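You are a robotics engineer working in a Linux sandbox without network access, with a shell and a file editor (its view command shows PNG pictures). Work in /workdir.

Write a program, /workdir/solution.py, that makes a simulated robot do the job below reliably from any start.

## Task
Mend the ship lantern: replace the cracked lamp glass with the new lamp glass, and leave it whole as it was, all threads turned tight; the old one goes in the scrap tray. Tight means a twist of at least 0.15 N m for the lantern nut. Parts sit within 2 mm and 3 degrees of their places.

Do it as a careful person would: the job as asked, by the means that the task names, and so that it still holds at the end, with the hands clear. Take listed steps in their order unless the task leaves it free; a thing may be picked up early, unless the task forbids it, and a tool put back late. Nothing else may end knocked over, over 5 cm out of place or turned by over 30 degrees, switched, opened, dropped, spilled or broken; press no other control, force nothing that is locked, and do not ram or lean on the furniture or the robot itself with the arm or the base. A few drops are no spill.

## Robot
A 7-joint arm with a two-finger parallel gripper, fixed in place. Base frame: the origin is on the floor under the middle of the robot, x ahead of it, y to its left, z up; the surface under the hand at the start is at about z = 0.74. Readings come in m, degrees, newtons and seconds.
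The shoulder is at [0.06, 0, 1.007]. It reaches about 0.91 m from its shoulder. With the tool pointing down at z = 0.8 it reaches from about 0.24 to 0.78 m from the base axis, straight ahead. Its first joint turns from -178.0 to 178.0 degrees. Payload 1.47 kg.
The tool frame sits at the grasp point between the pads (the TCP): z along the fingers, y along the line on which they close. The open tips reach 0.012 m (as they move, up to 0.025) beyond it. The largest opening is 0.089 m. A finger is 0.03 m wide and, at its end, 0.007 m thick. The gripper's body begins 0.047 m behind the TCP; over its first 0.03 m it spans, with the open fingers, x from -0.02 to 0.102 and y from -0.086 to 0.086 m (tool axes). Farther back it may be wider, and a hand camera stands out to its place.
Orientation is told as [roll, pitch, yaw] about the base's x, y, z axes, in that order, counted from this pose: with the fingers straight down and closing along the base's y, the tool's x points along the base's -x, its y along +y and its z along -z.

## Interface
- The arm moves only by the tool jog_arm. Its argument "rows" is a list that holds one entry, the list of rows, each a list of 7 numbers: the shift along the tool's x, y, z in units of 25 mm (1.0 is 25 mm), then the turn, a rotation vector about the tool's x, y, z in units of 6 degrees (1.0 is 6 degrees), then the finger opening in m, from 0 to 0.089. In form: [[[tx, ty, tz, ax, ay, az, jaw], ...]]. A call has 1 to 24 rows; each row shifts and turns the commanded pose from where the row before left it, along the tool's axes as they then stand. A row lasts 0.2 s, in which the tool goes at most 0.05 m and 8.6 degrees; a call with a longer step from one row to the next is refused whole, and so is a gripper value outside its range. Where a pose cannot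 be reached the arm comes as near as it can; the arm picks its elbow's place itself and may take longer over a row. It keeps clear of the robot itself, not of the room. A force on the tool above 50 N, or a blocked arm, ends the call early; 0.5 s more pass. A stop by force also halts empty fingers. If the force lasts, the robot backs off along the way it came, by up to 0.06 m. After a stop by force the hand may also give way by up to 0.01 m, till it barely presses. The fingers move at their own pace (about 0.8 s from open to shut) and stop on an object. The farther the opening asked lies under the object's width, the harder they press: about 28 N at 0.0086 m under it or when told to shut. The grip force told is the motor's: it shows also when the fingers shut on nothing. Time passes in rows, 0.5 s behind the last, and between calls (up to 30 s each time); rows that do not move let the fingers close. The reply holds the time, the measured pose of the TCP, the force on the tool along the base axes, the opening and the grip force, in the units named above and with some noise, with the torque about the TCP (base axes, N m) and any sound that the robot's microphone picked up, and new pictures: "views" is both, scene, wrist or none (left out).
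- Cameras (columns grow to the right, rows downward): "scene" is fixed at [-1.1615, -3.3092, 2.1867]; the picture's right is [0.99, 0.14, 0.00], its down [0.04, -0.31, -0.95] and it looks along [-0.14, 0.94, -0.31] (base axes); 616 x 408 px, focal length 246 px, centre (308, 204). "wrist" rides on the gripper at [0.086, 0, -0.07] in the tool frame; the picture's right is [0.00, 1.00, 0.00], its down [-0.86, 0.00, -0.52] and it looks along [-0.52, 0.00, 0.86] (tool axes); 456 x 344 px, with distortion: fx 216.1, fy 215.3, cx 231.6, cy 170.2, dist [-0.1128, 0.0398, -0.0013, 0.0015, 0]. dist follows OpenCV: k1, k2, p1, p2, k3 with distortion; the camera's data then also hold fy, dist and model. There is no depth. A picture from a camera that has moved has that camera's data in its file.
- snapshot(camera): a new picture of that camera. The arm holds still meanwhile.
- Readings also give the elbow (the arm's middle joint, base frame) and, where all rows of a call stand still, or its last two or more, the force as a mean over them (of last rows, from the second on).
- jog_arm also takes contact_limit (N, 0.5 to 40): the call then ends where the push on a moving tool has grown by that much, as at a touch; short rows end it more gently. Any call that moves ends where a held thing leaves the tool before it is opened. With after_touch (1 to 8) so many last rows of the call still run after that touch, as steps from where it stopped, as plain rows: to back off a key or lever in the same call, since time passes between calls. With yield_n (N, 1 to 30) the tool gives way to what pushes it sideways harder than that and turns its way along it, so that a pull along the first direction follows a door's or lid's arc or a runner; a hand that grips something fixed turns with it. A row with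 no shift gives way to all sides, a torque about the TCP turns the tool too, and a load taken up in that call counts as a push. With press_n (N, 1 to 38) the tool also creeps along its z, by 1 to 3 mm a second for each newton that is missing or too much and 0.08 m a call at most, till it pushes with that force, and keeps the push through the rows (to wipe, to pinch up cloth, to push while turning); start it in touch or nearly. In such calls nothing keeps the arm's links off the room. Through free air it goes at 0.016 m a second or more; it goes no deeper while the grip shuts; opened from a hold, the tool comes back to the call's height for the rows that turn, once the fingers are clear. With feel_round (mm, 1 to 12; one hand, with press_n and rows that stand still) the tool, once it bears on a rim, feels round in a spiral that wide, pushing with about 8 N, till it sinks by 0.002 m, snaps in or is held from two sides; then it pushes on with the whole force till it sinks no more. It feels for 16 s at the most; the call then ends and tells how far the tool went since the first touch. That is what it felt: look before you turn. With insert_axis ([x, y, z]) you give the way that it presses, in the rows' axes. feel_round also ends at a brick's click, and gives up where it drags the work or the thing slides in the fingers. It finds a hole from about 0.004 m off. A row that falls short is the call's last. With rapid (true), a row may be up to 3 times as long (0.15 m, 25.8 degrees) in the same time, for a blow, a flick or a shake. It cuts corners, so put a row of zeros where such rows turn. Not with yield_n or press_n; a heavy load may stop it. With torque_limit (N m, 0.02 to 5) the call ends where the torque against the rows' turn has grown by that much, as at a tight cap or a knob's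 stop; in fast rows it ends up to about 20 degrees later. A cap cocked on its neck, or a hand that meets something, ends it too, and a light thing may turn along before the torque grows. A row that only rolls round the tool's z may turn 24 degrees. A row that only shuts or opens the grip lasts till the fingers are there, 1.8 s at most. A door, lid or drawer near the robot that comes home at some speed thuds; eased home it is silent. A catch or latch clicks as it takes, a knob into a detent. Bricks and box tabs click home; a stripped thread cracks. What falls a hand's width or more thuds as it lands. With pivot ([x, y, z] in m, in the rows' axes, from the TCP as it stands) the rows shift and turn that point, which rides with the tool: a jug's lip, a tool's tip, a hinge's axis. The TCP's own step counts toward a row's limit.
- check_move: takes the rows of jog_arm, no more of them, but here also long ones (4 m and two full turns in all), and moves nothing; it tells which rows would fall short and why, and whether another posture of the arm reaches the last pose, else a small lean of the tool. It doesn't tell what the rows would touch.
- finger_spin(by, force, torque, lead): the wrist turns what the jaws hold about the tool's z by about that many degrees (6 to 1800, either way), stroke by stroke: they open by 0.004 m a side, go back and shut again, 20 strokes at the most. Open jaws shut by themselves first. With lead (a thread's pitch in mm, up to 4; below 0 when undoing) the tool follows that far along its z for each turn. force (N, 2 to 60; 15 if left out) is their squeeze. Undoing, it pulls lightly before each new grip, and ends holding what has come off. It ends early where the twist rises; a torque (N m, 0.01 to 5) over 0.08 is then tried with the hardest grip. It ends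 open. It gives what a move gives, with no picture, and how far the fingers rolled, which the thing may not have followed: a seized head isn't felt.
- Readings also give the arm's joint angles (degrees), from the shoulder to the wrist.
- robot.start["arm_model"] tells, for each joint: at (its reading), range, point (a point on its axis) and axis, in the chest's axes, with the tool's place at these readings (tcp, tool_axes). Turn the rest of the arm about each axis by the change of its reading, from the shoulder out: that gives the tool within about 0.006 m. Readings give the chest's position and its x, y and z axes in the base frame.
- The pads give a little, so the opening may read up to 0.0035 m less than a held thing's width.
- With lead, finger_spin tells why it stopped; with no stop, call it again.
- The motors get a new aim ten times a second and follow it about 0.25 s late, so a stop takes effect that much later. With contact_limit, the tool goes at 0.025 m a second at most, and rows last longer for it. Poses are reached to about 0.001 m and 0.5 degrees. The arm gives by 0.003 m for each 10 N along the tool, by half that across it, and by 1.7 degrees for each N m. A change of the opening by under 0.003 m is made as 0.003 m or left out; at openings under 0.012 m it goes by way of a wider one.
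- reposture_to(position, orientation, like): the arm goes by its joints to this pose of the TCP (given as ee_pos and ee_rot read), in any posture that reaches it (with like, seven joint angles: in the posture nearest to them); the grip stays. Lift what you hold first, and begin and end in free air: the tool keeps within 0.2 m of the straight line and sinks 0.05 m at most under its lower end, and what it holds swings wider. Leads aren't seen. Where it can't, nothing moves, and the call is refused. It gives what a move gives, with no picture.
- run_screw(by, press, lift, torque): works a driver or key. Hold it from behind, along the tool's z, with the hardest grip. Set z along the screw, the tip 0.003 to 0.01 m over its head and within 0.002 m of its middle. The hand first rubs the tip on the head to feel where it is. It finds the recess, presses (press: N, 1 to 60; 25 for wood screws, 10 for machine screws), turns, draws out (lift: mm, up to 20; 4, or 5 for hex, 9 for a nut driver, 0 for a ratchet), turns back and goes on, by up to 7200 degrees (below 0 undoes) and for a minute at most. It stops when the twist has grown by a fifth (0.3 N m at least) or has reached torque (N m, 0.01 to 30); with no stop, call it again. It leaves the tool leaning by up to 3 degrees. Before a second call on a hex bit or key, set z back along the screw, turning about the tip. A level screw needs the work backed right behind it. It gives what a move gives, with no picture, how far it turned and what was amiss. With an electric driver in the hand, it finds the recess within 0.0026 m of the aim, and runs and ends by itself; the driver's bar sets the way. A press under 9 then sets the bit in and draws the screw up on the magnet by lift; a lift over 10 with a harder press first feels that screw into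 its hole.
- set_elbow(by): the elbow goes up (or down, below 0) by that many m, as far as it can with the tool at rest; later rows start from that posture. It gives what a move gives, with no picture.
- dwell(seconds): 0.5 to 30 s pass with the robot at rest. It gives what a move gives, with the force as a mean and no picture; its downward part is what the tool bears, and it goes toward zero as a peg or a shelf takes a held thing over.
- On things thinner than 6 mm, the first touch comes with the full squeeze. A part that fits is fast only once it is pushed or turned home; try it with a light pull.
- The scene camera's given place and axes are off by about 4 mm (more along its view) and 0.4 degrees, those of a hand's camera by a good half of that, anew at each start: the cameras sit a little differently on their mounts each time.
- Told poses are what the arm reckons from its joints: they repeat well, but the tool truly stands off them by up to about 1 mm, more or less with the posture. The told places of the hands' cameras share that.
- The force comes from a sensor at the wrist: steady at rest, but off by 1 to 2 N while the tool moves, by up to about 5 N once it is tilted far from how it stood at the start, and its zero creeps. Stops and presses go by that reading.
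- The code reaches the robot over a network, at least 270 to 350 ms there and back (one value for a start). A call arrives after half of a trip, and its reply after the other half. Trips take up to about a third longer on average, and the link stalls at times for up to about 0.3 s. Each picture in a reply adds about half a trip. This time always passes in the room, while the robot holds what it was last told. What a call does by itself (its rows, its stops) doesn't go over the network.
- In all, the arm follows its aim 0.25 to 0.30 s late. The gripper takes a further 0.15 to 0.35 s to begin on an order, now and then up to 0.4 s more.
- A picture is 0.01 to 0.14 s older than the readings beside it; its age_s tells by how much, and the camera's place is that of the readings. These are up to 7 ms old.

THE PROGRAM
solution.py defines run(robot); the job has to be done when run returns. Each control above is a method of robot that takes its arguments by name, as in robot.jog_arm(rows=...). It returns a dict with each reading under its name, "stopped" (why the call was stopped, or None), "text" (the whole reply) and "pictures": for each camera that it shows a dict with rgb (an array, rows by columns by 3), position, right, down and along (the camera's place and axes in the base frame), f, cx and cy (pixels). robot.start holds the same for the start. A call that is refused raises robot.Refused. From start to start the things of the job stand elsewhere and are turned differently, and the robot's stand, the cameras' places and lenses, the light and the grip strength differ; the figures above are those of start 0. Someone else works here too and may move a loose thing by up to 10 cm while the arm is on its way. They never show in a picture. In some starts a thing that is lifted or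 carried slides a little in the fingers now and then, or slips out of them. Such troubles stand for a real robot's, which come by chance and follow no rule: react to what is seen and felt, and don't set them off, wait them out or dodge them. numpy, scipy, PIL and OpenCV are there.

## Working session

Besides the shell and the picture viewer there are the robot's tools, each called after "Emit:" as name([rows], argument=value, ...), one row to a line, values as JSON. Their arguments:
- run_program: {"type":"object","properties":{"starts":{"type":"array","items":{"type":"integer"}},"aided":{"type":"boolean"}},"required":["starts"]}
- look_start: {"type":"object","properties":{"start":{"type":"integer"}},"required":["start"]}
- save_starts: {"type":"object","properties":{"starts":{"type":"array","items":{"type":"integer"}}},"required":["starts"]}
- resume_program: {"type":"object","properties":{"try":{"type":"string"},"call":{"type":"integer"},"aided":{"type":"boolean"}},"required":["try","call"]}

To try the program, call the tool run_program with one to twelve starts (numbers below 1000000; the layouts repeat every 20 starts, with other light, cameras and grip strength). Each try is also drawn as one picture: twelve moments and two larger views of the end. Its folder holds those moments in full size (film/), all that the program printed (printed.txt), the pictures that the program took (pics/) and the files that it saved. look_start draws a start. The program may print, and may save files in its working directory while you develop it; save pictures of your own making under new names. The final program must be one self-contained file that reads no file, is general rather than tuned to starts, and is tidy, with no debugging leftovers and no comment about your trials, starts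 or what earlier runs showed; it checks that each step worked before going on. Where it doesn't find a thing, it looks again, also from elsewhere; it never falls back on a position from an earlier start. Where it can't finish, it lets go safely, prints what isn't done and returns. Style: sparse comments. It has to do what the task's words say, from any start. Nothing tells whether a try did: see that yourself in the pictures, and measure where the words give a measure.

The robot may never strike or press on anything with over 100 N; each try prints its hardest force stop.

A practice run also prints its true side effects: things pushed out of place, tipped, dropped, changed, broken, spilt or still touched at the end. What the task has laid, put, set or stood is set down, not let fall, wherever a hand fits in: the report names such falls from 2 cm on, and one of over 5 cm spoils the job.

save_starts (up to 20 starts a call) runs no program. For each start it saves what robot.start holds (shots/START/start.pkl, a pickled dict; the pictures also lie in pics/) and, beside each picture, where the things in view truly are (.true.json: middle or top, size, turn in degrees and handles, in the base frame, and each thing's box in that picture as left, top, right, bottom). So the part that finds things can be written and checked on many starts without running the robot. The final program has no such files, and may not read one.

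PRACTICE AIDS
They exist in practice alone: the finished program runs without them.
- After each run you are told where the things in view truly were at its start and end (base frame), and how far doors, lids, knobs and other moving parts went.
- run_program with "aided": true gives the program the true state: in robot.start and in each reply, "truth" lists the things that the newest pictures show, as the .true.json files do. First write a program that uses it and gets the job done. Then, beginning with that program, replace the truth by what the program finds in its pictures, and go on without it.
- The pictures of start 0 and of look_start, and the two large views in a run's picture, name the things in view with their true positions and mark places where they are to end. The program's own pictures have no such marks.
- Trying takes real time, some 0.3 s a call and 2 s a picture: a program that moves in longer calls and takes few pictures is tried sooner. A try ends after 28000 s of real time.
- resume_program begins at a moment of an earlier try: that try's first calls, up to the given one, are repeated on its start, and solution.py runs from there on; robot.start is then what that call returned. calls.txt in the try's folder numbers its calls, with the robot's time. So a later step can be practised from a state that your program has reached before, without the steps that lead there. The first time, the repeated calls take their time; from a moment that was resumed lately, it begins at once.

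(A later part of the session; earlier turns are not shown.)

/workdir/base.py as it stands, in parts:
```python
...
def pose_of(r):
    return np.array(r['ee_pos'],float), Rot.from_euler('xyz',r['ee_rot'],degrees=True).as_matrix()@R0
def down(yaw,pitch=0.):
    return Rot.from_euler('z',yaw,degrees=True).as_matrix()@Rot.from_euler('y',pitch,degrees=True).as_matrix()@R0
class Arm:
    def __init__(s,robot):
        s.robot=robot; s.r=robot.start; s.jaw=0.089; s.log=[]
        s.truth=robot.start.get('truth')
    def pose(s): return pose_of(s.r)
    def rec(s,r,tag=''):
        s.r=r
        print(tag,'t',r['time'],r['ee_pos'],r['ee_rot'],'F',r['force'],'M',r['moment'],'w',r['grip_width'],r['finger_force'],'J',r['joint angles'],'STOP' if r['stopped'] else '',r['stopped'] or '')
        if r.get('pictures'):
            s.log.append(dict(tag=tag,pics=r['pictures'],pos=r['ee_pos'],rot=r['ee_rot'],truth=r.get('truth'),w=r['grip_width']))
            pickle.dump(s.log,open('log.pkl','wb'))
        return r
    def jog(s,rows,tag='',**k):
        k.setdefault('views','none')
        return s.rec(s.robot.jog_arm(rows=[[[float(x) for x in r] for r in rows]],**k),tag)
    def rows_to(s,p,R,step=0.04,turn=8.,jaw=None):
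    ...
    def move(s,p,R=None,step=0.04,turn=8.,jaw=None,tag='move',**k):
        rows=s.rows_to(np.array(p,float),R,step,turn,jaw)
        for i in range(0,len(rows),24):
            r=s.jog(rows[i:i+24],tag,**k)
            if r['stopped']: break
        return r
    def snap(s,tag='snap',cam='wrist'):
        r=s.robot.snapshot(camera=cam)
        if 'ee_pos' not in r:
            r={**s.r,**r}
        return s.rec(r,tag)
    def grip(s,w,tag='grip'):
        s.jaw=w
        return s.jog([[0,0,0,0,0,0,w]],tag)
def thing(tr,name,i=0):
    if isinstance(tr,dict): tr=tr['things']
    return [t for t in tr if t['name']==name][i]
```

View /workdir/my/a.png

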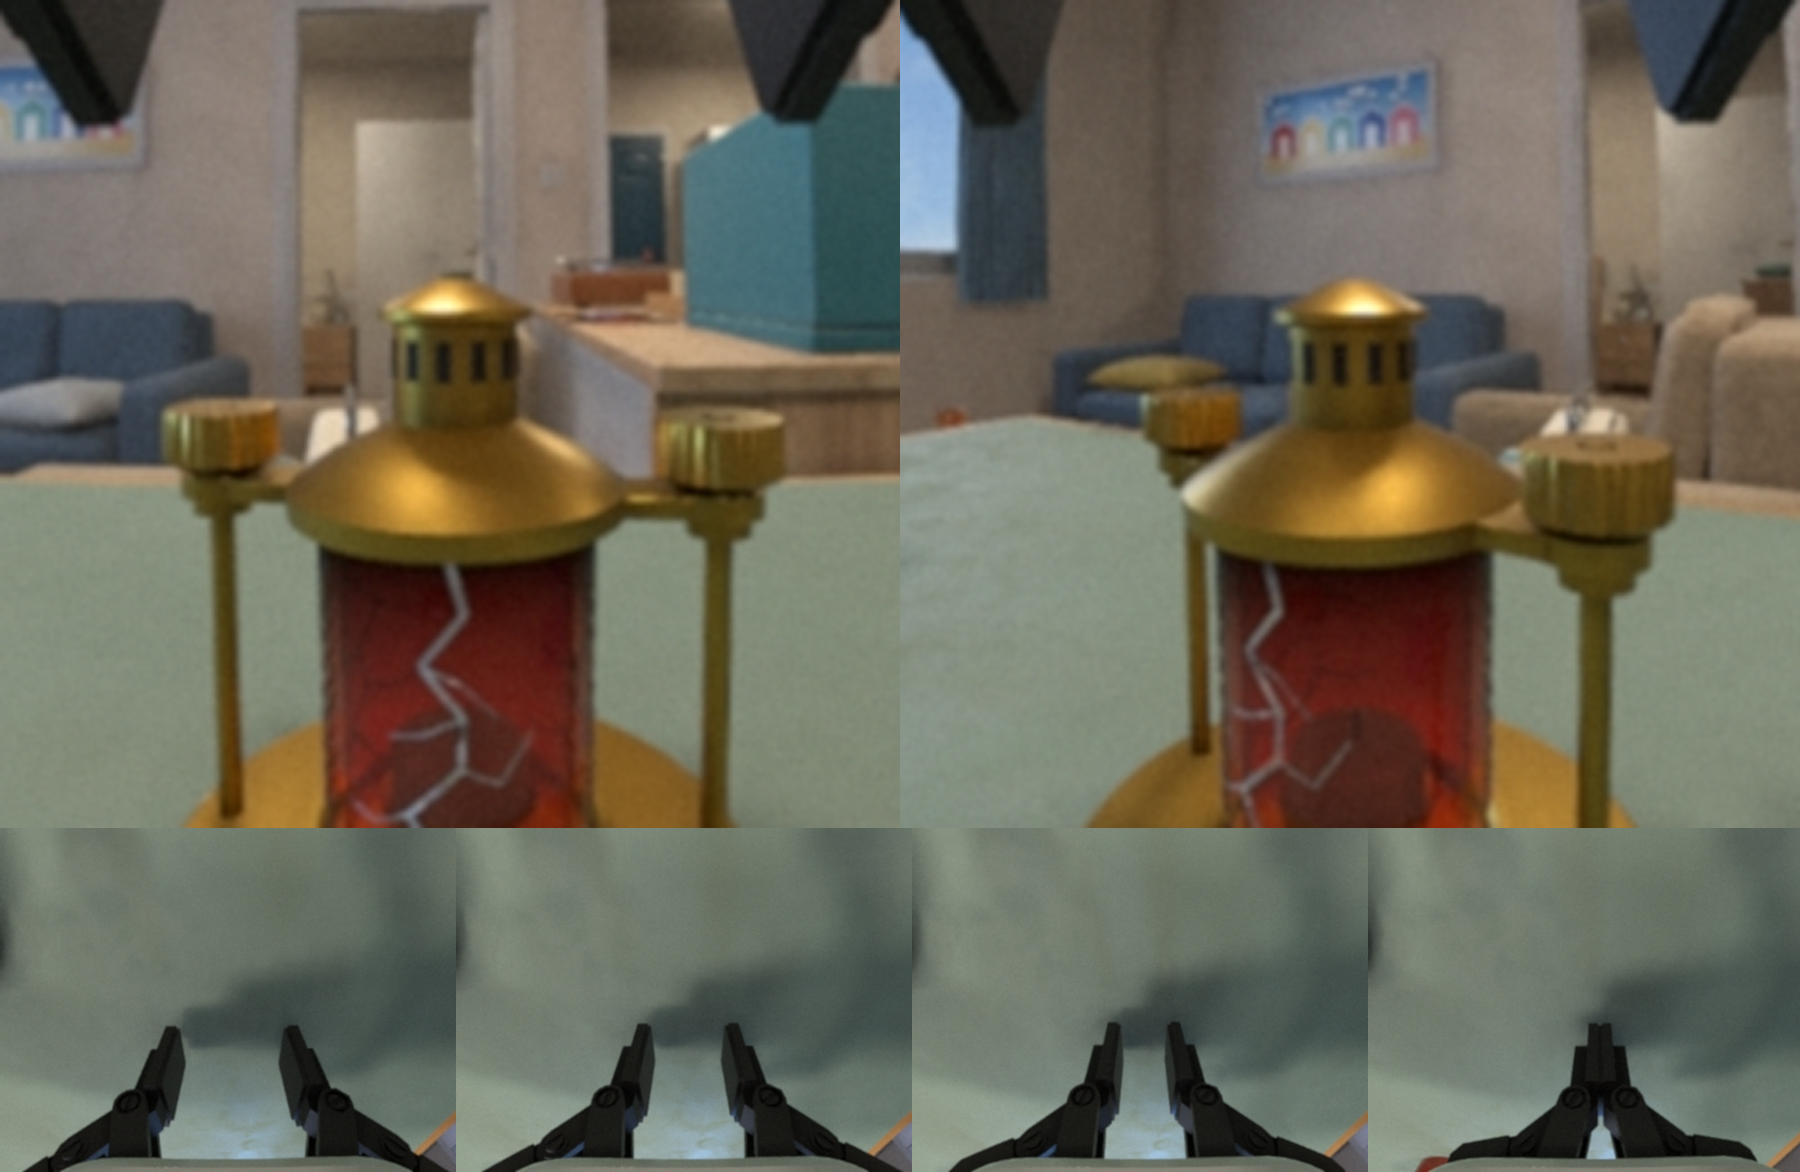

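```bash
cd /workdir
cat base.py > solution.py; cat >> solution.py <<'EOF'
def run(robot):
    a=Arm(robot)
    p,R=a.pose()
    rng=np.random.default_rng(0)
    a.move([0.42,-0.5,0.90],down(45))
    p=np.array([0.42,-0.5,0.90]); R=down(45)
    out=[]
    def step(d,rv,n=1,tag=''):
        nonlocal p,R
        rows=[]
        for i in range(n):
            rows.append([*(R.T@d/n/0.025),*(R.T@rv/n/6),a.jaw])
            p=p+d/n; R=Rot.from_rotvec(np.radians(rv/n)).as_matrix()@R
        r=robot.jog_arm(rows=[rows],views='none'); q,Q=pose_of(r)
        r2=robot.dwell(seconds=0.5); q2,Q2=pose_of(r2)
        e=lambda q,Q:(np.round((q-p)*1000,1),np.round(np.degrees(Rot.from_matrix(Q@R.T).as_rotvec()),1))
        print(tag,np.round(d*1000,1),np.round(rv,1),'err',*e(q,Q),'settled',*e(q2,Q2))
    z=np.zeros(3)
    for s in (1.5,2.5,4,8):
        for k in range(3):
            d=rng.choice([-1,1],3)*s*0.001*rng.uniform(1,1.2,3)
            step(d,z); step(-d,z)
    for s in (0.6,1.2,2.5):
        for k in range(2):
            rv=rng.choice([-1,1],3)*s*rng.uniform(1,1.2,3)
            d=rng.choice([-1,1],3)*0.004
            step(d,rv); step(-d,-rv)
    for k in range(3):
        step(np.array([0,0,-0.02]),z,4); step(np.array([0,0,0.02]),z,4)
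    for k in range(10):
        step(np.array([0.0002,0,0]),z)
EOF
```

```text
(no output)
```

Emit:
run_program(starts=[0])

```text
start 0: the program ran to its end; ended at 133 s after 105 calls; force stops 0; side effects: none; picture: runs/004_start0/film.png
truly, at the start (base frame, m): ship lantern middle [0.413, -0.539, 0.799], turned -143.0 degrees; new lamp glass middle [0.646, -0.327, 0.777], turned 20.0 degrees; lantern hood middle [0.413, -0.539, 0.86], turned -143.0 degrees; lantern nut middle [0.455, -0.508, 0.851], turned -143.0 degrees; lantern nut middle [0.37, -0.571, 0.851], turned -143.0 degrees; cracked lamp glass middle [0.413, -0.539, 0.801], turned -143.0 degrees; scrap tray top [0.238, -0.691, 0.744], turned -141.0 degrees
truly, at the end (base frame, m): ship lantern middle [0.413, -0.539, 0.799], turned -143.0 degrees; new lamp glass middle [0.646, -0.327, 0.777], turned 20.0 degrees; lantern hood middle [0.413, -0.539, 0.86], turned -143.0 degrees; lantern nut middle [0.455, -0.508, 0.851], turned -143.0 degrees; lantern nut middle [0.37, -0.571, 0.851], turned -143.0 degrees; cracked lamp glass middle [0.413, -0.539, 0.801], turned -143.0 degrees; scrap tray top [0.238, -0.691, 0.744], turned -141.0 degrees; scrap tray middle [0.238, -0.691, 0.754], turned -141.0 degrees
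.2 -0.1  0.1] settled [ 0.2 -0.   0.4] [ 0.2 -0.1  0.1]
 [-4. -4. -4.] [-1.3  1.2 -1.4] err [-0.3  0.1  0.8] [-0.1 -0.1  0.1] settled [0.  0.2 0.7] [-0.1 -0.1  0.1]
 [ 4. -4.  4.] [-1.3 -1.3 -1.3] err [ 0.  -0.1 -0.5] [-0.1 -0.1  0.2] settled [ 0.3 -0.   0.2] [-0.1 -0.1  0.2]
 [-4.  4. -4.] [1.3 1.3 1.3] err [ 0.5 -0.1  0.2] [-0.  -0.1 -0.1] settled [ 0.4 -0.2  0.2] [-0.  -0.1 -0.1]
 [-4. -4.  4.] [ 2.9  2.7 -2.8] err [ 0.1 -0.   0.3] [-0.2 -0.2  0.3] settled [ 0.1 -0.1  0.3] [-0.2 -0.2  0.3]
 [ 4.  4. -4.] [-2.9 -2.7  2.8] err [0.2 0.2 0.1] [-0.   0.1 -0. ] settled [0.3 0.2 0.1] [-0.   0.1 -0. ]
 [ 4. -4.  4.] [-2.9 -3.  -2.6] err [0.3 0.5 0.5] [0.3 0.2 0.2] settled [0.3 0.3 0.2] [0.3 0.2 0.2]
 [-4.  4. -4.] [2.9 3.  2.6] err [0.6 0.2 0.2] [-0.2 -0.1  0. ] settled [ 0.3 -0.1  0. ] [-0.2 -0.1  0. ]
 [  0.   0. -20.] [0. 0. 0.] err [ 0.4  0.3 -0.4] [-0.2 -0.1  0. ] settled [ 0.3  0.3 -0.2] [-0.2 -0.1  0. ]
 [ 0.  0. 20.] [0. 0. 0.] err [0.  0.2 0.3] [-0.2 -0.1  0. ] settled [ 0.   0.2 -0.1] [-0.2 -0.1  0. ]
 [  0.   0. -20.] [0. 0. 0.] err [-0.1 -0.1  0.2] [-0.2 -0.1  0. ] settled [-0.1 -0.   0.3] [-0.2 -0.1  0. ]
 [ 0.  0. 20.] [0. 0. 0.] err [ 0.6 -0.   0.9] [-0.2 -0.1  0. ] settled [0.7 0.3 0.1] [-0.2 -0.1  0. ]
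 [  0.   0. -20.] [0. 0. 0.] err [ 0.  -0.   0.2] [-0.2 -0.1  0. ] settled [0.1 0.1 0.3] [-0.2 -0.1  0. ]
 [ 0.  0. 20.] [0. 0. 0.] err [0.1 0.1 0.2] [-0.2 -0.1  0. ] settled [0.1 0.1 0.1] [-0.2 -0.1  0. ]
 [0.2 0.  0. ] [0. 0. 0.] err [-0.1  0.1  0.1] [-0.2 -0.1  0. ] settled [-0.1  0.1  0.1] [-0.2 -0.1  0. ]
 [0.2 0.  0. ] [0. 0. 0.] err [-0.3  0.1  0.1] [-0.2 -0.1  0. ] settled [-0.3  0.1  0.1] [-0.2 -0.1  0. ]
 [0.2 0.  0. ] [0. 0. 0.] err [-0.5  0.1  0.1] [-0.2 -0.1  0. ] settled [-0.5  0.1  0.1] [-0.2 -0.1  0. ]
 [0.2 0.  0. ] [0. 0. 0.] err [ 0.3  0.3 -0.1] [-0.2 -0.1  0. ] settled [ 0.2  0.2 -0.1] [-0.2 -0.1  0. ]
 [0.2 0.  0. ] [0. 0. 0.] err [ 0.   0.2 -0.1] [-0.2 -0.1  0. ] settled [ 0.   0.2 -0.1] [-0.2 -0.1  0. ]
 [0.2 0.  0. ] [0. 0. 0.] err [-0.2  0.2 -0.1] [-0.2 -0.1  0. ] settled [-0.2  0.2 -0.1] [-0.2 -0.1  0. ]
 [0.2 0.  0. ] [0. 0. 0.] err [-0.4  0.2 -0.1] [-0.2 -0.1  0. ] settled [-0.4  0.2 -0.1] [-0.2 -0.1  0. ]
 [0.2 0.  0. ] [0. 0. 0.] err [-0.6  0.2 -0.1] [-0.2 -0.1  0. ] settled [-0.6  0.2 -0.1] [-0.2 -0.1  0. ]
 [0.2 0.  0. ] [0. 0. 0.] err [-0.8  0.2 -0.1] [-0.2 -0.1  0. ] settled [-0.8  0.2 -0.1] [-0.2 -0.1  0. ]
 [0.2 0.  0. ] [0. 0. 0.] err [-1.   0.2 -0.1] [-0.2 -0.1  0. ] settled [-1.   0.2 -0.1] [-0.2 -0.1  0. ]
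```

```bash
cd /workdir; cat runs/004_start0/printed.txt | tr -s ' ' | head -38
```

```text
move t 2.3 [0.4197, -0.5015, 0.9007] [-0.1, 0.2, 45.0] F [-0.2, -0.1, 0.0] M [-0.02, -0.01, -0.01] w 0.0888 0.1 J [-59.8, 31.9, 7.2, 84.3, -4.4, 63.8, 83.2] 
 [1.5 1.5 1.7] [0. 0. 0.] err [ 0.6 -0.3 0.2] [-0.1 -0.1 0.2] settled [ 0.5 -0.5 -0. ] [-0.1 -0.1 0.1]
 [-1.5 -1.5 -1.7] [0. 0. 0.] err [-0.1 -0.4 -0.4] [-0.1 -0.1 0.1] settled [ 0.1 -0.2 -0.2] [-0.1 -0.1 0.1]
 [-1.7 1.7 1.7] [0. 0. 0.] err [0.2 0.1 0. ] [-0.1 -0.1 0.1] settled [ 0.4 -0. 0.1] [-0.1 -0.1 0.1]
 [ 1.7 -1.7 -1.7] [0. 0. 0.] err [ 0.1 0.1 -0.4] [-0.1 -0.1 0.1] settled [ 0. 0.1 -0.2] [-0.1 -0.1 0.1]
 [ 1.5 1.8 -1.5] [0. 0. 0.] err [0.2 0.4 0.6] [-0.1 -0.1 0.2] settled [-0. 0.2 0.5] [-0.1 -0.1 0.1]
 [-1.5 -1.8 1.5] [0. 0. 0.] err [-0.4 -0.2 0.1] [-0.1 -0.1 0.1] settled [-0.2 0. 0. ] [-0.1 -0.1 0.1]
 [2.6 2.9 2.8] [0. 0. 0.] err [ 0.3 -0.5 0.5] [-0.1 -0.1 0.2] settled [0. 0.5 0.4] [-0.1 -0.1 0.1]
 [-2.6 -2.9 -2.8] [0. 0. 0.] err [-0.1 -0.3 -0.1] [-0.1 -0.1 0.1] settled [ 0.1 -0.1 0.1] [-0.1 -0.1 0.1]
 [-2.5 -2.6 -2.8] [0. 0. 0.] err [-0.5 -0.2 -0.4] [-0.1 -0.1 0.1] settled [-0.3 -0.1 0. ] [-0.1 -0.1 0.1]
 [2.5 2.6 2.8] [0. 0. 0.] err [ 0.2 -0. 0.4] [-0.1 -0.1 0.1] settled [ 0. -0.1 0. ] [-0.1 -0.1 0.1]
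 [-2.8 2.7 3. ] [0. 0. 0.] err [-0.1 -0.2 -0.3] [-0.1 -0.1 0.1] settled [ 0.2 -0.3 -0.1] [-0.1 -0.1 0.1]
 [ 2.8 -2.7 -3. ] [0. 0. 0.] err [0.6 0.3 0.2] [-0.1 -0.1 0.1] settled [0.4 0.4 0. ] [-0.1 -0.1 0.1]
 [ 4.5 4.6 -4.3] [0. 0. 0.] err [0.3 0. 0. ] [-0.1 -0.1 0.1] settled [0.3 0.1 0.2] [-0.1 -0.1 0.1]
 [-4.5 -4.6 4.3] [0. 0. 0.] err [-0.1 -0.2 0.1] [-0.1 -0.1 0.1] settled [ 0.1 -0.1 0.1] [-0.1 -0.1 0.1]
 [ 4.6 4.4 -4.2] [0. 0. 0.] err [0. 0.4 0. ] [-0.1 -0.1 0.1] settled [-0.1 0.3 0. ] [-0.1 -0.1 0.1]
 [-4.6 -4.4 4.2] [0. 0. 0.] err [0.3 0.1 0. ] [-0.1 -0.1 0.1] settled [ 0.3 0.2 -0.3] [-0.1 -0.1 0.1]
 [-4.7 -4.3 4.5] [0. 0. 0.] err [-0.1 0.1 0. ] [-0.1 -0.1 0.1] settled [ 0.2 0.3 -0.1] [-0.1 -0.1 0.1]
 [ 4.7 4.3 -4.5] [0. 0. 0.] err [ 0.5 -0.1 0. ] [-0.1 -0.1 0.1] settled [ 0.3 -0.3 0.2] [-0.1 -0.1 0.1]
 [ 9. -8.5 -8.6] [0. 0. 0.] err [-0.1 0.2 0.4] [-0.1 -0.1 0.1] settled [-0.1 0. 0.1] [-0.1 -0.1 0.1]
 [-9. 8.5 8.6] [0. 0. 0.] err [-0.4 0.2 -0.6] [-0.1 -0.1 0.2] settled [-0.2 -0.1 -0.4] [-0.1 -0.1 0.1]
 [-9. 8.1 -9.3] [0. 0. 0.] err [-0. -0.4 0.7] [-0.2 -0.2 0.1] settled [ 0.1 -0.3 0.3] [-0.1 -0.1 0.1]
 [ 9. -8.1 9.3] [0. 0. 0.] err [-0.3 0.6 -0.2] [-0.1 -0.1 0.1] settled [-0.5 0.6 0.1] [-0.1 -0.1 0.1]
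 [-8.4 -9.4 8.1] [0. 0. 0.] err [-0.2 0.2 -0.1] [-0.1 -0.2 0.1] settled [-0.1 0.1 0.3] [-0.1 -0.1 0.1]
 [ 8.4 9.4 -8.1] [0. 0. 0.] err [-0.3 0.4 0.1] [-0.1 -0.1 0.1] settled [-0.3 0.4 -0.1] [-0.1 -0.1 0.1]
 [-4. 4. -4.] [ 0.7 -0.7 0.6] err [ 0.3 -0.3 -0.1] [-0.2 0.1 -0. ] settled [ 0.1 -0.4 -0.1] [-0.2 0.1 -0. ]
 [ 4. -4. 4.] [-0.7 0.7 -0.6] err [-0.5 -0. -0.1] [-0.1 -0.1 0.1] settled [-0.2 0.3 -0.2] [-0.1 -0.1 0.1]
 [-4. 4. 4.] [ 0.6 -0.7 0.6] err [-0.1 0.4 -0.1] [-0.2 0.1 -0. ] settled [-0.2 -0. 0. ] [-0.2 0.1 -0. ]
 [ 4. -4. -4.] [-0.6 0.7 -0.6] err [-0.3 -0.1 0.4] [-0.1 -0.1 0.1] settled [-0.2 0.3 0.1] [-0.1 -0.1 0.1]
 [4. 4. 4.] [ 1.3 -1.2 1.4] err [ 0.1 -0.2 -0.6] [ 0.2 -0.1 0.1] settled [ 0.2 -0. 0.4] [ 0.2 -0.1 0.1]
 [-4. -4. -4.] [-1.3 1.2 -1.4] err [-0.3 0.1 0.8] [-0.1 -0.1 0.1] settled [0. 0.2 0.7] [-0.1 -0.1 0.1]
 [ 4. -4. 4.] [-1.3 -1.3 -1.3] err [ 0. -0.1 -0.5] [-0.1 -0.1 0.2] settled [ 0.3 -0. 0.2] [-0.1 -0.1 0.2]
 [-4. 4. -4.] [1.3 1.3 1.3] err [ 0.5 -0.1 0.2] [-0. -0.1 -0.1] settled [ 0.4 -0.2 0.2] [-0. -0.1 -0.1]
 [-4. -4. 4.] [ 2.9 2.7 -2.8] err [ 0.1 -0. 0.3] [-0.2 -0.2 0.3] settled [ 0.1 -0.1 0.3] [-0.2 -0.2 0.3]
 [ 4. 4. -4.] [-2.9 -2.7 2.8] err [0.2 0.2 0.1] [-0. 0.1 -0. ] settled [0.3 0.2 0.1] [-0. 0.1 -0. ]
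 [ 4. -4. 4.] [-2.9 -3. -2.6] err [0.3 0.5 0.5] [0.3 0.2 0.2] settled [0.3 0.3 0.2] [0.3 0.2 0.2]
 [-4. 4. -4.] [2.9 3. 2.6] err [0.6 0.2 0.2] [-0.2 -0.1 0. ] settled [ 0.3 -0.1 0. ] [-0.2 -0.1 0. ]
 [ 0. 0. -20.] [0. 0. 0.] err [ 0.4 0.3 -0.4] [-0.2 -0.1 0. ] settled [ 0.3 0.3 -0.2] [-0.2 -0.1 0. ]
```

```bash
cd /workdir
python3 - <<'EOF'
s=open('base.py').read()
s=s.replace("""s.truth=robot.start.get('truth')""","""s.truth=robot.start.get('truth'); s.p,s.R=pose_of(s.r)""")
s=s.replace("def pose(s): return pose_of(s.r)","def pose(s): return s.p.copy(),s.R.copy()")
s=s.replace("""        return s.rec(s.robot.jog_arm(rows=[[[float(x) for x in r] for r in rows]],**k),tag)""",
"""        r=s.rec(s.robot.jog_arm(rows=[[[float(x) for x in r] for r in rows]],**k),tag)
        for w in rows:
            s.p=s.p+s.R@np.array(w[:3])*0.025; s.R=s.R@Rot.from_rotvec(np.radians(np.array(w[3:6])*6)).as_matrix()
        q,Q=pose_of(r)
        if r['stopped'] or np.linalg.norm(q-s.p)>0.004 or 'press_n' in k or 'yield_n' in k: s.p,s.R=q,Q; print('   resync')
        return r
    def call(s,name,**k):
        r=s.rec(getattr(s.robot,name)(**k),name)
        if name!='dwell':
            s.p,s.R=pose_of(r)
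            print('   TEXT',[l for l in r['text'].split('\\n') if l.split(':')[0] not in ('time','ee_pos','ee_rot','force','moment','grip_width','finger_force','joint angles','elbow','chest position','chest axes')])
        return r""")
s=s.replace("""r['grip_width'],r['finger_force'],'J',r['joint angles'],'STOP' if r['stopped'] else '',r['stopped'] or '')""","""r['grip_width'],r['finger_force'],'J4,7',r['joint angles'][3],r['joint angles'][6],'STOP' if r['stopped'] else '',(r['stopped'] or '')[:90],r.get('sound',''))""")
open('base.py','w').write(s)
EOF
cat base.py > solution.py; cat >> solution.py <<'EOF'
def show(a,names=('lantern nut','ship lantern')):
    print('   TRUTH',[(t['name'],t['centre'],t['yaw'],t['tilt']) for t in a.r['truth'] if t['name'] in names])
def run(robot):
    a=Arm(robot)
    L=thing(a.truth,'ship lantern'); c=np.array(L['centre']); ly=L['yaw']
    u=np.array([np.cos(np.radians(ly)),np.sin(np.radians(ly)),0])
    n=c-0.053*u
    yaw=ly+180
    a.move([n[0],n[1],0.93],down(yaw),jaw=0.036)
    a.snap('above')
    a.move([n[0],n[1],0.8763],step=0.01,contact_limit=4)
    a.snap('at')
    a.grip(0.02)
    a.snap('held'); show(a)
    for i in range(6):
        r=a.call('finger_spin',by=-360,lead=-1.0,force=20,torque=0.6)
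        if i==0: print(list(r))
        a.snap('spun'); show(a)
        if r['finger_force']>5: break
EOF
```

```text
(no output)
```

Emit:
run_program(starts=[0], aided=true)

```text
start 0: the program ran to its end; ended at 215 s after 18 calls; force stops 0; side effects: none; picture: runs/005_start0/film.png
truly, at the start (base frame, m): ship lantern middle [0.413, -0.539, 0.799], turned -143.0 degrees; new lamp glass middle [0.646, -0.327, 0.777], turned 20.0 degrees; lantern hood middle [0.413, -0.539, 0.86], turned -143.0 degrees; lantern nut middle [0.455, -0.508, 0.851], turned -143.0 degrees; lantern nut middle [0.37, -0.571, 0.851], turned -143.0 degrees; cracked lamp glass middle [0.413, -0.539, 0.801], turned -143.0 degrees; scrap tray top [0.238, -0.691, 0.744], turned -141.0 degrees
truly, at the end (base frame, m): ship lantern middle [0.413, -0.539, 0.799], turned -143.0 degrees; new lamp glass middle [0.646, -0.327, 0.777], turned 20.0 degrees; lantern hood middle [0.413, -0.539, 0.86], turned -143.0 degrees; lantern nut middle [0.455, -0.507, 0.857], turned -144.0 degrees; cracked lamp glass middle [0.413, -0.539, 0.801], turned -143.0 degrees; scrap tray top [0.238, -0.691, 0.744], turned -141.0 degrees; scrap tray middle [0.238, -0.691, 0.754], turned -141.0 degrees
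, -0.01, 0.0] w 0.038 0.0 J4,7 76.5 -79.3   
   TRUTH [('ship lantern', [0.413, -0.539, 0.799], -143.0, 0), ('lantern nut', [0.455, -0.507, 0.852], -143.0, 0)]
finger_spin t 72.5 [0.4552, -0.5072, 0.8787] [0.6, -0.3, -143.1] F [0.1, -0.1, 0.2] M [0.0, 0.02, 0.0] w 0.038 0.1 J4,7 77.6 -83.8   
   TEXT ['mean force: [0.06, -0.02, 0.15]', 'fingers rolled: -360.0', 'strokes: 4']
spun t 72.5 [0.4552, -0.5072, 0.8787] [0.6, -0.3, -143.1] F [0.1, -0.1, 0.2] M [0.0, 0.02, 0.0] w 0.038 0.1 J4,7 77.6 -83.8   
   TRUTH [('ship lantern', [0.413, -0.539, 0.799], -143.0, 0), ('lantern nut', [0.455, -0.507, 0.853], -143.0, 0)]
finger_spin t 108.1 [0.4548, -0.5074, 0.8795] [1.0, -0.5, -142.9] F [-0.2, 0.1, -0.1] M [-0.02, -0.03, -0.01] w 0.038 0.0 J4,7 78.4 -86.3   
   TEXT ['mean force: [-0.24, 0.03, -0.11]', 'fingers rolled: -360.0', 'strokes: 3']
spun t 108.1 [0.4548, -0.5074, 0.8795] [1.0, -0.5, -142.9] F [-0.2, 0.1, -0.1] M [-0.02, -0.03, -0.01] w 0.038 0.0 J4,7 78.4 -86.3   
   TRUTH [('ship lantern', [0.413, -0.539, 0.799], -143.0, 0), ('lantern nut', [0.455, -0.507, 0.854], -143.0, 0)]
finger_spin t 143.1 [0.4547, -0.5068, 0.8807] [1.5, -0.3, -142.8] F [-0.4, 0.3, -0.1] M [-0.05, -0.06, 0.0] w 0.038 0.1 J4,7 79.1 -87.9   
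   TEXT ['mean force: [-0.32, 0.21, -0.19]', 'fingers rolled: -360.0', 'strokes: 3']
spun t 143.1 [0.4547, -0.5068, 0.8807] [1.5, -0.3, -142.8] F [-0.4, 0.3, -0.1] M [-0.05, -0.06, 0.0] w 0.038 0.1 J4,7 79.1 -87.9   
   TRUTH [('ship lantern', [0.413, -0.539, 0.799], -143.0, 0), ('lantern nut', [0.455, -0.507, 0.855], -143.0, 0)]
finger_spin t 178.9 [0.4546, -0.5066, 0.881] [1.7, -0.3, -142.6] F [-0.3, -0.2, -0.6] M [0.02, -0.05, 0.01] w 0.038 0.0 J4,7 79.7 -88.8   
   TEXT ['mean force: [-0.28, -0.13, -0.49]', 'fingers rolled: -360.0', 'strokes: 3']
spun t 178.9 [0.4546, -0.5066, 0.881] [1.7, -0.3, -142.6] F [-0.3, -0.2, -0.6] M [0.02, -0.05, 0.01] w 0.038 0.0 J4,7 79.7 -88.8   
   TRUTH [('ship lantern', [0.413, -0.539, 0.799], -143.0, 0), ('lantern nut', [0.455, -0.507, 0.856], -143.0, 0)]
finger_spin t 213.9 [0.4546, -0.507, 0.8814] [2.0, 0.3, -142.2] F [0.1, -0.1, -0.1] M [0.01, 0.02, 0.0] w 0.038 0.1 J4,7 80.1 -89.9   
   TEXT ['mean force: [0.1, -0.14, -0.12]', 'fingers rolled: -360.0', 'strokes: 3']
spun t 213.9 [0.4546, -0.507, 0.8814] [2.0, 0.3, -142.2] F [0.1, -0.1, -0.1] M [0.01, 0.02, 0.0] w 0.038 0.1 J4,7 80.1 -89.9   
   TRUTH [('ship lantern', [0.413, -0.539, 0.799], -143.0, 0), ('lantern nut', [0.455, -0.507, 0.857], -144.0, 0)]
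```

```bash
cd /workdir; cat runs/005_start0/printed.txt | tr -s ' ' | head -18
```

```text
move t 3.1 [0.4547, -0.5076, 0.9309] [0.1, -0.1, 36.8] F [-0.4, 0.1, -0.4] M [-0.01, -0.05, -0.01] w 0.0356 0.1 J4,7 71.1 92.7 
above t 3.1 [0.4547, -0.5076, 0.9309] [0.1, -0.1, 36.8] F [-0.4, 0.1, -0.4] M [-0.01, -0.05, -0.01] w 0.0356 0.1 J4,7 71.1 92.7 
move t 7.5 [0.4555, -0.5071, 0.8754] [0.2, -0.1, 36.8] F [0.2, -0.1, -0.4] M [0.01, 0.03, 0.0] w 0.0356 0.1 J4,7 76.5 93.5 
at t 7.5 [0.4555, -0.5071, 0.8754] [0.2, -0.1, 36.8] F [0.2, -0.1, -0.4] M [0.01, 0.03, 0.0] w 0.0356 0.1 J4,7 76.5 93.5 
grip t 10.2 [0.4557, -0.5073, 0.8758] [0.1, -0.1, 36.8] F [0.2, 0.1, -0.4] M [-0.01, 0.02, -0.01] w 0.0248 16.1 J4,7 76.6 93.5 
held t 10.2 [0.4557, -0.5073, 0.8758] [0.1, -0.1, 36.8] F [0.2, 0.1, -0.4] M [-0.01, 0.02, -0.01] w 0.0248 16.1 J4,7 76.6 93.5 
 TRUTH [('ship lantern', [0.413, -0.539, 0.799], -143.0, 0), ('lantern nut', [0.455, -0.507, 0.851], -143.0, 0), ('lantern nut', [0.37, -0.571, 0.851], -143.0, 0)]
finger_spin t 36.6 [0.4551, -0.5076, 0.8771] [0.1, -0.2, -143.3] F [0.0, -0.2, 0.0] M [0.02, -0.01, 0.0] w 0.038 0.0 J4,7 76.5 -79.3 
 TEXT ['mean force: [0.01, -0.15, -0.11]', 'fingers rolled: -360.0', 'strokes: 3']
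['stopped', 'text', 'time', 'ee_pos', 'ee_rot', 'force', 'mean force', 'moment', 'grip_width', 'finger_force', 'joint angles', 'elbow', 'chest position', 'chest axes', 'fingers rolled', 'strokes', 'truth', 'pictures']
spun t 36.6 [0.4551, -0.5076, 0.8771] [0.1, -0.2, -143.3] F [0.0, -0.2, 0.0] M [0.02, -0.01, 0.0] w 0.038 0.0 J4,7 76.5 -79.3 
 TRUTH [('ship lantern', [0.413, -0.539, 0.799], -143.0, 0), ('lantern nut', [0.455, -0.507, 0.852], -143.0, 0)]
finger_spin t 72.5 [0.4552, -0.5072, 0.8787] [0.6, -0.3, -143.1] F [0.1, -0.1, 0.2] M [0.0, 0.02, 0.0] w 0.038 0.1 J4,7 77.6 -83.8 
 TEXT ['mean force: [0.06, -0.02, 0.15]', 'fingers rolled: -360.0', 'strokes: 4']
spun t 72.5 [0.4552, -0.5072, 0.8787] [0.6, -0.3, -143.1] F [0.1, -0.1, 0.2] M [0.0, 0.02, 0.0] w 0.038 0.1 J4,7 77.6 -83.8 
 TRUTH [('ship lantern', [0.413, -0.539, 0.799], -143.0, 0), ('lantern nut', [0.455, -0.507, 0.853], -143.0, 0)]
finger_spin t 108.1 [0.4548, -0.5074, 0.8795] [1.0, -0.5, -142.9] F [-0.2, 0.1, -0.1] M [-0.02, -0.03, -0.01] w 0.038 0.0 J4,7 78.4 -86.3 
 TEXT ['mean force: [-0.24, 0.03, -0.11]', 'fingers rolled: -360.0', 'strokes: 3']
```

```bash
cd /workdir; ls runs
cat runs/005_start0/calls.txt | cut -c1-150; python3 -c "
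import pickle,cv2,numpy as np
L=pickle.load(open('runs/005_start0/log.pkl','rb'))
ims=[cv2.resize(l['pics']['wrist']['rgb'][90:320,110:350,::-1],None,fx=2.5,fy=2.5,interpolation=cv2.INTER_CUBIC) for l in [L[0],L[2],L[-1]]]
cv2.imwrite('my/a.png',np.hstack(ims))
"
```

```text
002_start0
003_start0
004_start0
005_start0
1 3.1 s jog_arm
2 3.5 s snapshot
3 7.5 s jog_arm
4 7.8 s snapshot
5 10.2 s jog_arm
6 10.6 s snapshot
7 36.6 s finger_spin
8 36.9 s snapshot
9 72.5 s finger_spin
10 72.8 s snapshot
11 108.1 s finger_spin
12 108.4 s snapshot
13 143.1 s finger_spin
14 143.4 s snapshot
15 178.9 s finger_spin
16 179.2 s snapshot
17 213.9 s finger_spin
18 214.2 s snapshot
```

View /workdir/my/a.png

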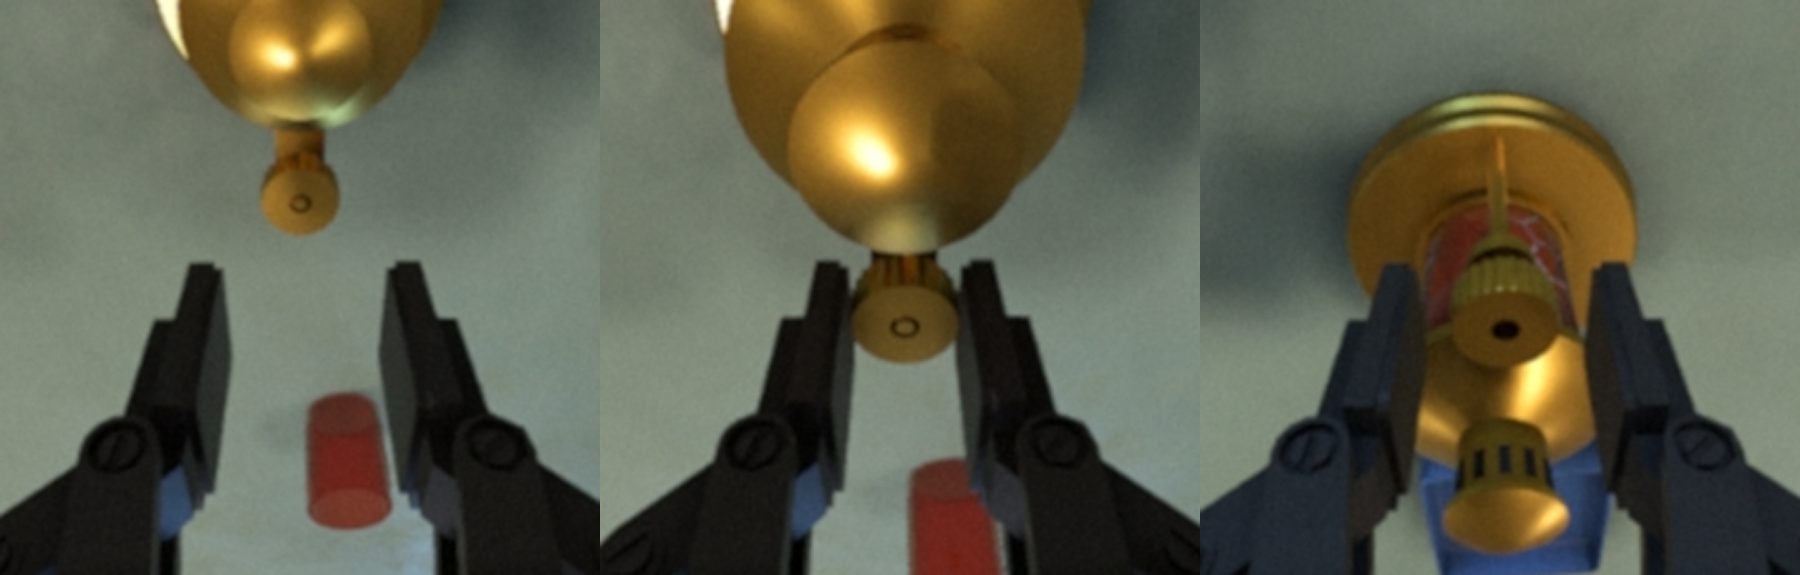

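```bash
cd /workdir; cat base.py > solution.py; cat >> solution.py <<'EOF'
def show(a,names=('lantern nut',)):
    print('   TRUTH',[(t['name'],t['centre'],t['yaw'],t['tilt']) for t in a.r['truth'] if t['name'] in names])
def run(robot):
    a=Arm(robot); a.jaw=0.038
    n=np.array([0.4553,-0.5072])
    for i in range(5):
        p,R=a.pose()
        a.move([n[0],n[1],p[2]+(0.001 if i==0 else 0)],down(-143),jaw=0.038)
        r=a.call('finger_spin',by=-720,lead=-1.0,force=20,torque=0.6)
        a.snap('spun'); show(a)
        if r['finger_force']>5: break
    a.jaw=0.018
    p,R=a.pose()
    a.move(p+[0,0,0.03],step=0.005,contact_limit=6)
    a.snap('up'); show(a)
EOF
```

```text
(no output)
```

Emit:
resume_program(try="005_start0", call=17, aided=true)

```text
start 0: the program ran to its end; ended at 238 s after 5 calls; force stops 0; side effects: ship nut0 is still touched; picture: runs/006_start0/film.png
truly, at the start (base frame, m): ship lantern middle [0.413, -0.539, 0.799], turned -143.0 degrees; new lamp glass middle [0.646, -0.327, 0.777], turned 20.0 degrees; lantern hood middle [0.413, -0.539, 0.86], turned -143.0 degrees; lantern nut middle [0.455, -0.508, 0.851], turned -143.0 degrees; lantern nut middle [0.37, -0.571, 0.851], turned -143.0 degrees; cracked lamp glass middle [0.413, -0.539, 0.801], turned -143.0 degrees; scrap tray top [0.238, -0.691, 0.744], turned -141.0 degrees
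truly, at the end (base frame, m): ship lantern middle [0.413, -0.539, 0.799], turned -143.0 degrees; new lamp glass middle [0.646, -0.327, 0.777], turned 20.0 degrees; lantern hood middle [0.413, -0.539, 0.86], turned -143.0 degrees; lantern nut middle [0.455, -0.507, 0.892], turned 116.0 degrees; lantern nut middle [0.37, -0.571, 0.851], turned -143.0 degrees; cracked lamp glass middle [0.413, -0.539, 0.801], turned -143.0 degrees; scrap tray top [0.238, -0.691, 0.744], turned -141.0 degrees; scrap tray middle [0.238, -0.691, 0.754], turned -141.0 degrees
move t 215.0 [0.4556, -0.5069, 0.8829] [0.0, 0.1, -142.7] F [-0.1, -0.2, -0.2] M [0.02, -0.01, -0.01] w 0.038 0.1 J4,7 76.2 -89.3   
finger_spin t 234.1 [0.4544, -0.5076, 0.8882] [0.1, 0.0, -62.8] F [-0.2, 0.6, -0.9] M [-0.08, -0.05, 0.0] w 0.0248 28.3 J4,7 75.7 -164.2 STOP it has come off its thread and is still held 
   TEXT ['fingers rolled: -260.0', 'strokes: 2', 'stopped: it has come off its thread and is still held']
spun t 234.1 [0.4544, -0.5076, 0.8882] [0.1, 0.0, -62.8] F [-0.2, 0.6, -0.9] M [-0.08, -0.05, 0.0] w 0.0248 28.3 J4,7 75.7 -164.2   
   TRUTH [('lantern nut', [0.455, -0.507, 0.862], 116.0, 0), ('lantern nut', [0.37, -0.571, 0.851], -143.0, 0)]
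move t 236.9 [0.4548, -0.5072, 0.918] [0.1, 0.0, -62.8] F [-0.5, 0.0, -0.7] M [-0.02, -0.07, -0.01] w 0.0248 17.0 J4,7 72.8 -164.5   
up t 236.9 [0.4548, -0.5072, 0.918] [0.1, 0.0, -62.8] F [-0.5, 0.0, -0.7] M [-0.02, -0.07, -0.01] w 0.0248 17.0 J4,7 72.8 -164.5   
   TRUTH [('lantern nut', [0.455, -0.507, 0.892], 116.0, 0), ('lantern nut', [0.37, -0.571, 0.851], -143.0, 0)]
```

```bash
cd /workdir; ls runs
```

```text
002_start0
003_start0
004_start0
005_start0
006_start0
```

```bash
cd /workdir
cat >> base.py <<'EOF'
def show(a,names=('lantern nut',)):
    print('   TRUTH',[(t['name'][-5:],t['centre'],t['yaw'],t['tilt']) for t in a.r['truth'] if t['name'] in names and 'centre' in t])
def yaw_of(R): return np.degrees(np.arctan2(R[0,1]*-1,R[1,1]))
def roll(a,deg,dz=0.,pre=None,post=None,tag='roll',**k):
    n=int(np.ceil(abs(deg)/24-1e-6)); rows=[]
    if pre is not None: a.jaw=pre; rows.append([0,0,0,0,0,0,a.jaw])
    rows+=[[0,0,dz/n/0.025,0,0,deg/n/6,a.jaw]]*n
    if post is not None: a.jaw=post; rows+=[[0,0,0,0,0,0,rows[-1][6]],[0,0,0,0,0,0,a.jaw]]
    return a.jog(rows,tag,**k)
def to_j7(a,j): 
    d=j-a.r['joint angles'][6]
    return roll(a,d)
def to_yaw(a,yaw):
    d=-(yaw-yaw_of(a.R)); j=a.r['joint angles'][6]
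    d=(j+d+180)%360-180-j
    if abs(d)>0.5: roll(a,d)
EOF
cat base.py > solution.py; cat >> solution.py <<'EOF'
def run(robot):
    a=Arm(robot)
    c=np.array([0.4128,-0.5392,0]); ly=-143.2
    u=np.array([np.cos(np.radians(ly)),np.sin(np.radians(ly)),0]); v=np.array([u[1],-u[0],0])
    Z=lambda z:np.array([0,0,z])
    for k,sg in enumerate((-1,1)):
        n=c+sg*0.053*u
        a.move(n+Z(0.93),down(37),jaw=0.036)
        a.snap('above')
        to_j7(a,144)
        a.move(n+Z(0.8763),step=0.01,contact_limit=4)
        for i in range(7):
            roll(a,-288,pre=0.018,tag='turn')
            a.grip(0.036)
            p,R=a.pose()
            roll(a,288,tag='back')
            a.move(n+Z(0.8763+0.0008*(i+1)))
            if i%3==0: a.snap('turned'); show(a)
        r=a.call('finger_spin',by=-900,lead=-1.0,force=20,torque=0.6)
        a.jaw=0.018
        p,R=a.pose()
        a.move(p+Z(0.03),step=0.005,contact_limit=6)
        a.snap('up'); show(a)
        to_yaw(a,37)
        park=c+v*0.17+sg*0.05*u
        a.move(park+Z(0.92),down(37))
        a.snap('carry'); show(a)
        a.move(park+Z(0.785))
        a.move(park+Z(0.76),step=0.003,contact_limit=2)
        a.grip(0.04); a.snap('parked'); show(a)
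        a.move(park+Z(0.83)); a.snap('parked_above'); show(a)
        a.move(park+Z(0.93))
    a.move(c+Z(0.94),down(ly+90+180),jaw=0.05); a.snap('hood_above')
    a.move(c+Z(0.887),step=0.01,contact_limit=4); a.snap('hood_at')
    a.grip(0.0); a.snap('hood_held')
    a.call('dwell',seconds=1)
    a.move(c+Z(0.915),step=0.004,contact_limit=8); a.call('dwell',seconds=1); a.snap('hood_up'); show(a,('lantern hood','ship lantern','cracked lamp glass'))
    a.move(c+Z(0.94),step=0.01); a.snap('hood_up2'); show(a,('lantern hood','ship lantern','cracked lamp glass'))
    park=c+v*0.17+0.16*u
    a.move(park+Z(0.94)); a.snap('hood_carry')
    a.move(park+Z(0.81))
    a.move(park+Z(0.785),step=0.003,contact_limit=2); a.call('dwell',seconds=1)
    a.grip(0.05); a.snap('hood_parked'); show(a,('lantern hood',))
    a.move(park+Z(0.87)); a.snap('hood_parked_above'); show(a,('lantern hood',))
    a.move(park+Z(0.94))
    a.move(c+Z(0.92),down(ly+90+180),jaw=0.08); a.snap('glass_above')
    a.move(c+Z(0.92),down(ly+180)); a.snap('glass_above2')
EOF
python3 -c "
import numpy as np
ly=-143.2;u=np.array([np.cos(np.radians(ly)),np.sin(np.radians(ly)),0]); print(np.array([u[1],-u[0],0]))"
```

```text
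[-0.5990236   0.80073137  0.        ]
```

Emit:
run_program(starts=[0], aided=true)

```text
start 0: the program ran to its end; ended at 318 s after 122 calls; force stops 0; side effects: none; picture: runs/007_start0/film.png
truly, at the start (base frame, m): ship lantern middle [0.413, -0.539, 0.799], turned -143.0 degrees; new lamp glass middle [0.646, -0.327, 0.777], turned 20.0 degrees; lantern hood middle [0.413, -0.539, 0.86], turned -143.0 degrees; lantern nut middle [0.455, -0.508, 0.851], turned -143.0 degrees; lantern nut middle [0.37, -0.571, 0.851], turned -143.0 degrees; cracked lamp glass middle [0.413, -0.539, 0.801], turned -143.0 degrees; scrap tray top [0.238, -0.691, 0.744], turned -141.0 degrees
truly, at the end (base frame, m): ship lantern middle [0.412, -0.539, 0.799], turned -143.0 degrees; new lamp glass middle [0.646, -0.327, 0.777], turned 20.0 degrees; lantern hood middle [0.181, -0.502, 0.766], turned -142.0 degrees; lantern nut middle [0.222, -0.468, 0.758], turned 19.0 degrees; lantern nut middle [0.271, -0.433, 0.747], turned 122.0 degrees; cracked lamp glass middle [0.411, -0.539, 0.801], turned -143.0 degrees; scrap tray top [0.238, -0.691, 0.744], turned -141.0 degrees; scrap tray middle [0.238, -0.691, 0.754], turned -141.0 degrees
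5] [0.0, -0.1, 126.6] F [-0.1, 0.4, -2.9] M [-0.08, 0.0, -0.02] w 0.0316 27.7 J4,7 69.0 -9.7   
hood_up2 t 294.9 [0.4131, -0.5396, 0.9405] [0.0, -0.1, 126.6] F [-0.1, 0.4, -2.9] M [-0.08, 0.0, -0.02] w 0.0316 27.7 J4,7 69.0 -9.7   
   TRUTH [('ntern', [0.412, -0.539, 0.799], -143.0, 0), (' hood', [0.411, -0.54, 0.911], -142.0, 5), ('glass', [0.411, -0.539, 0.801], -143.0, 0)]
move t 297.7 [0.1835, -0.5003, 0.9396] [0.1, -0.1, 126.6] F [0.0, 0.2, -1.9] M [-0.05, 0.01, -0.01] w 0.0316 27.7 J4,7 109.1 -27.0   
hood_carry t 297.7 [0.1835, -0.5003, 0.9396] [0.1, -0.1, 126.6] F [0.0, 0.2, -1.9] M [-0.05, 0.01, -0.01] w 0.0316 27.7 J4,7 109.1 -27.0   
move t 300.7 [0.1851, -0.5001, 0.8093] [0.0, -0.1, 126.6] F [-0.2, 0.3, -2.1] M [-0.04, -0.02, -0.01] w 0.0316 27.5 J4,7 117.0 -32.3   
move t 302.9 [0.1844, -0.5007, 0.7965] [0.0, -0.1, 126.6] F [-0.1, 0.0, -2.5] M [-0.01, -0.01, -0.01] w 0.0316 27.7 J4,7 117.1 -33.0 STOP stopped in row 7: the force on the tool changed by as much as was asked; the commanded pos 
   resync
dwell t 304.7 [0.1844, -0.5009, 0.7968] [0.0, -0.1, 126.6] F [-0.1, 0.1, -2.5] M [-0.03, 0.0, -0.01] w 0.0316 27.7 J4,7 117.1 -33.0   
grip t 306.5 [0.1842, -0.5002, 0.7964] [0.0, -0.1, 126.6] F [-0.3, -0.3, -0.5] M [0.05, -0.04, 0.0] w 0.0504 0.1 J4,7 117.3 -33.1   
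hood_parked t 306.5 [0.1842, -0.5002, 0.7964] [0.0, -0.1, 126.6] F [-0.3, -0.3, -0.5] M [0.05, -0.04, 0.0] w 0.0504 0.1 J4,7 117.3 -33.1   
   TRUTH [(' hood', [0.181, -0.502, 0.766], -142.0, 0)]
move t 309.1 [0.1828, -0.4987, 0.8699] [0.0, -0.1, 126.6] F [-0.2, 0.0, -0.3] M [0.01, -0.02, 0.0] w 0.0504 0.2 J4,7 115.0 -29.5   
hood_parked_above t 309.1 [0.1828, -0.4987, 0.8699] [0.0, -0.1, 126.6] F [-0.2, 0.0, -0.3] M [0.01, -0.02, 0.0] w 0.0504 0.2 J4,7 115.0 -29.5   
   TRUTH [(' hood', [0.181, -0.502, 0.766], -142.0, 0)]
move t 310.9 [0.1823, -0.4993, 0.9403] [0.1, 0.0, 126.6] F [-0.4, 0.5, 0.0] M [-0.07, -0.06, -0.01] w 0.0504 0.2 J4,7 109.5 -27.1   
move t 313.9 [0.4116, -0.5388, 0.9203] [0.0, -0.1, 126.6] F [-0.4, 0.4, -0.3] M [-0.06, -0.04, -0.01] w 0.0804 0.0 J4,7 72.1 -10.3   
glass_above t 313.9 [0.4116, -0.5388, 0.9203] [0.0, -0.1, 126.6] F [-0.4, 0.4, -0.3] M [-0.06, -0.04, -0.01] w 0.0804 0.0 J4,7 72.1 -10.3   
move t 317.7 [0.4118, -0.5393, 0.9208] [0.1, 0.1, 36.9] F [-0.1, 0.1, -0.1] M [-0.01, -0.01, 0.0] w 0.0804 0.1 J4,7 71.3 74.2   
glass_above2 t 317.7 [0.4118, -0.5393, 0.9208] [0.1, 0.1, 36.9] F [-0.1, 0.1, -0.1] M [-0.01, -0.01, 0.0] w 0.0804 0.1 J4,7 71.3 74.2
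```

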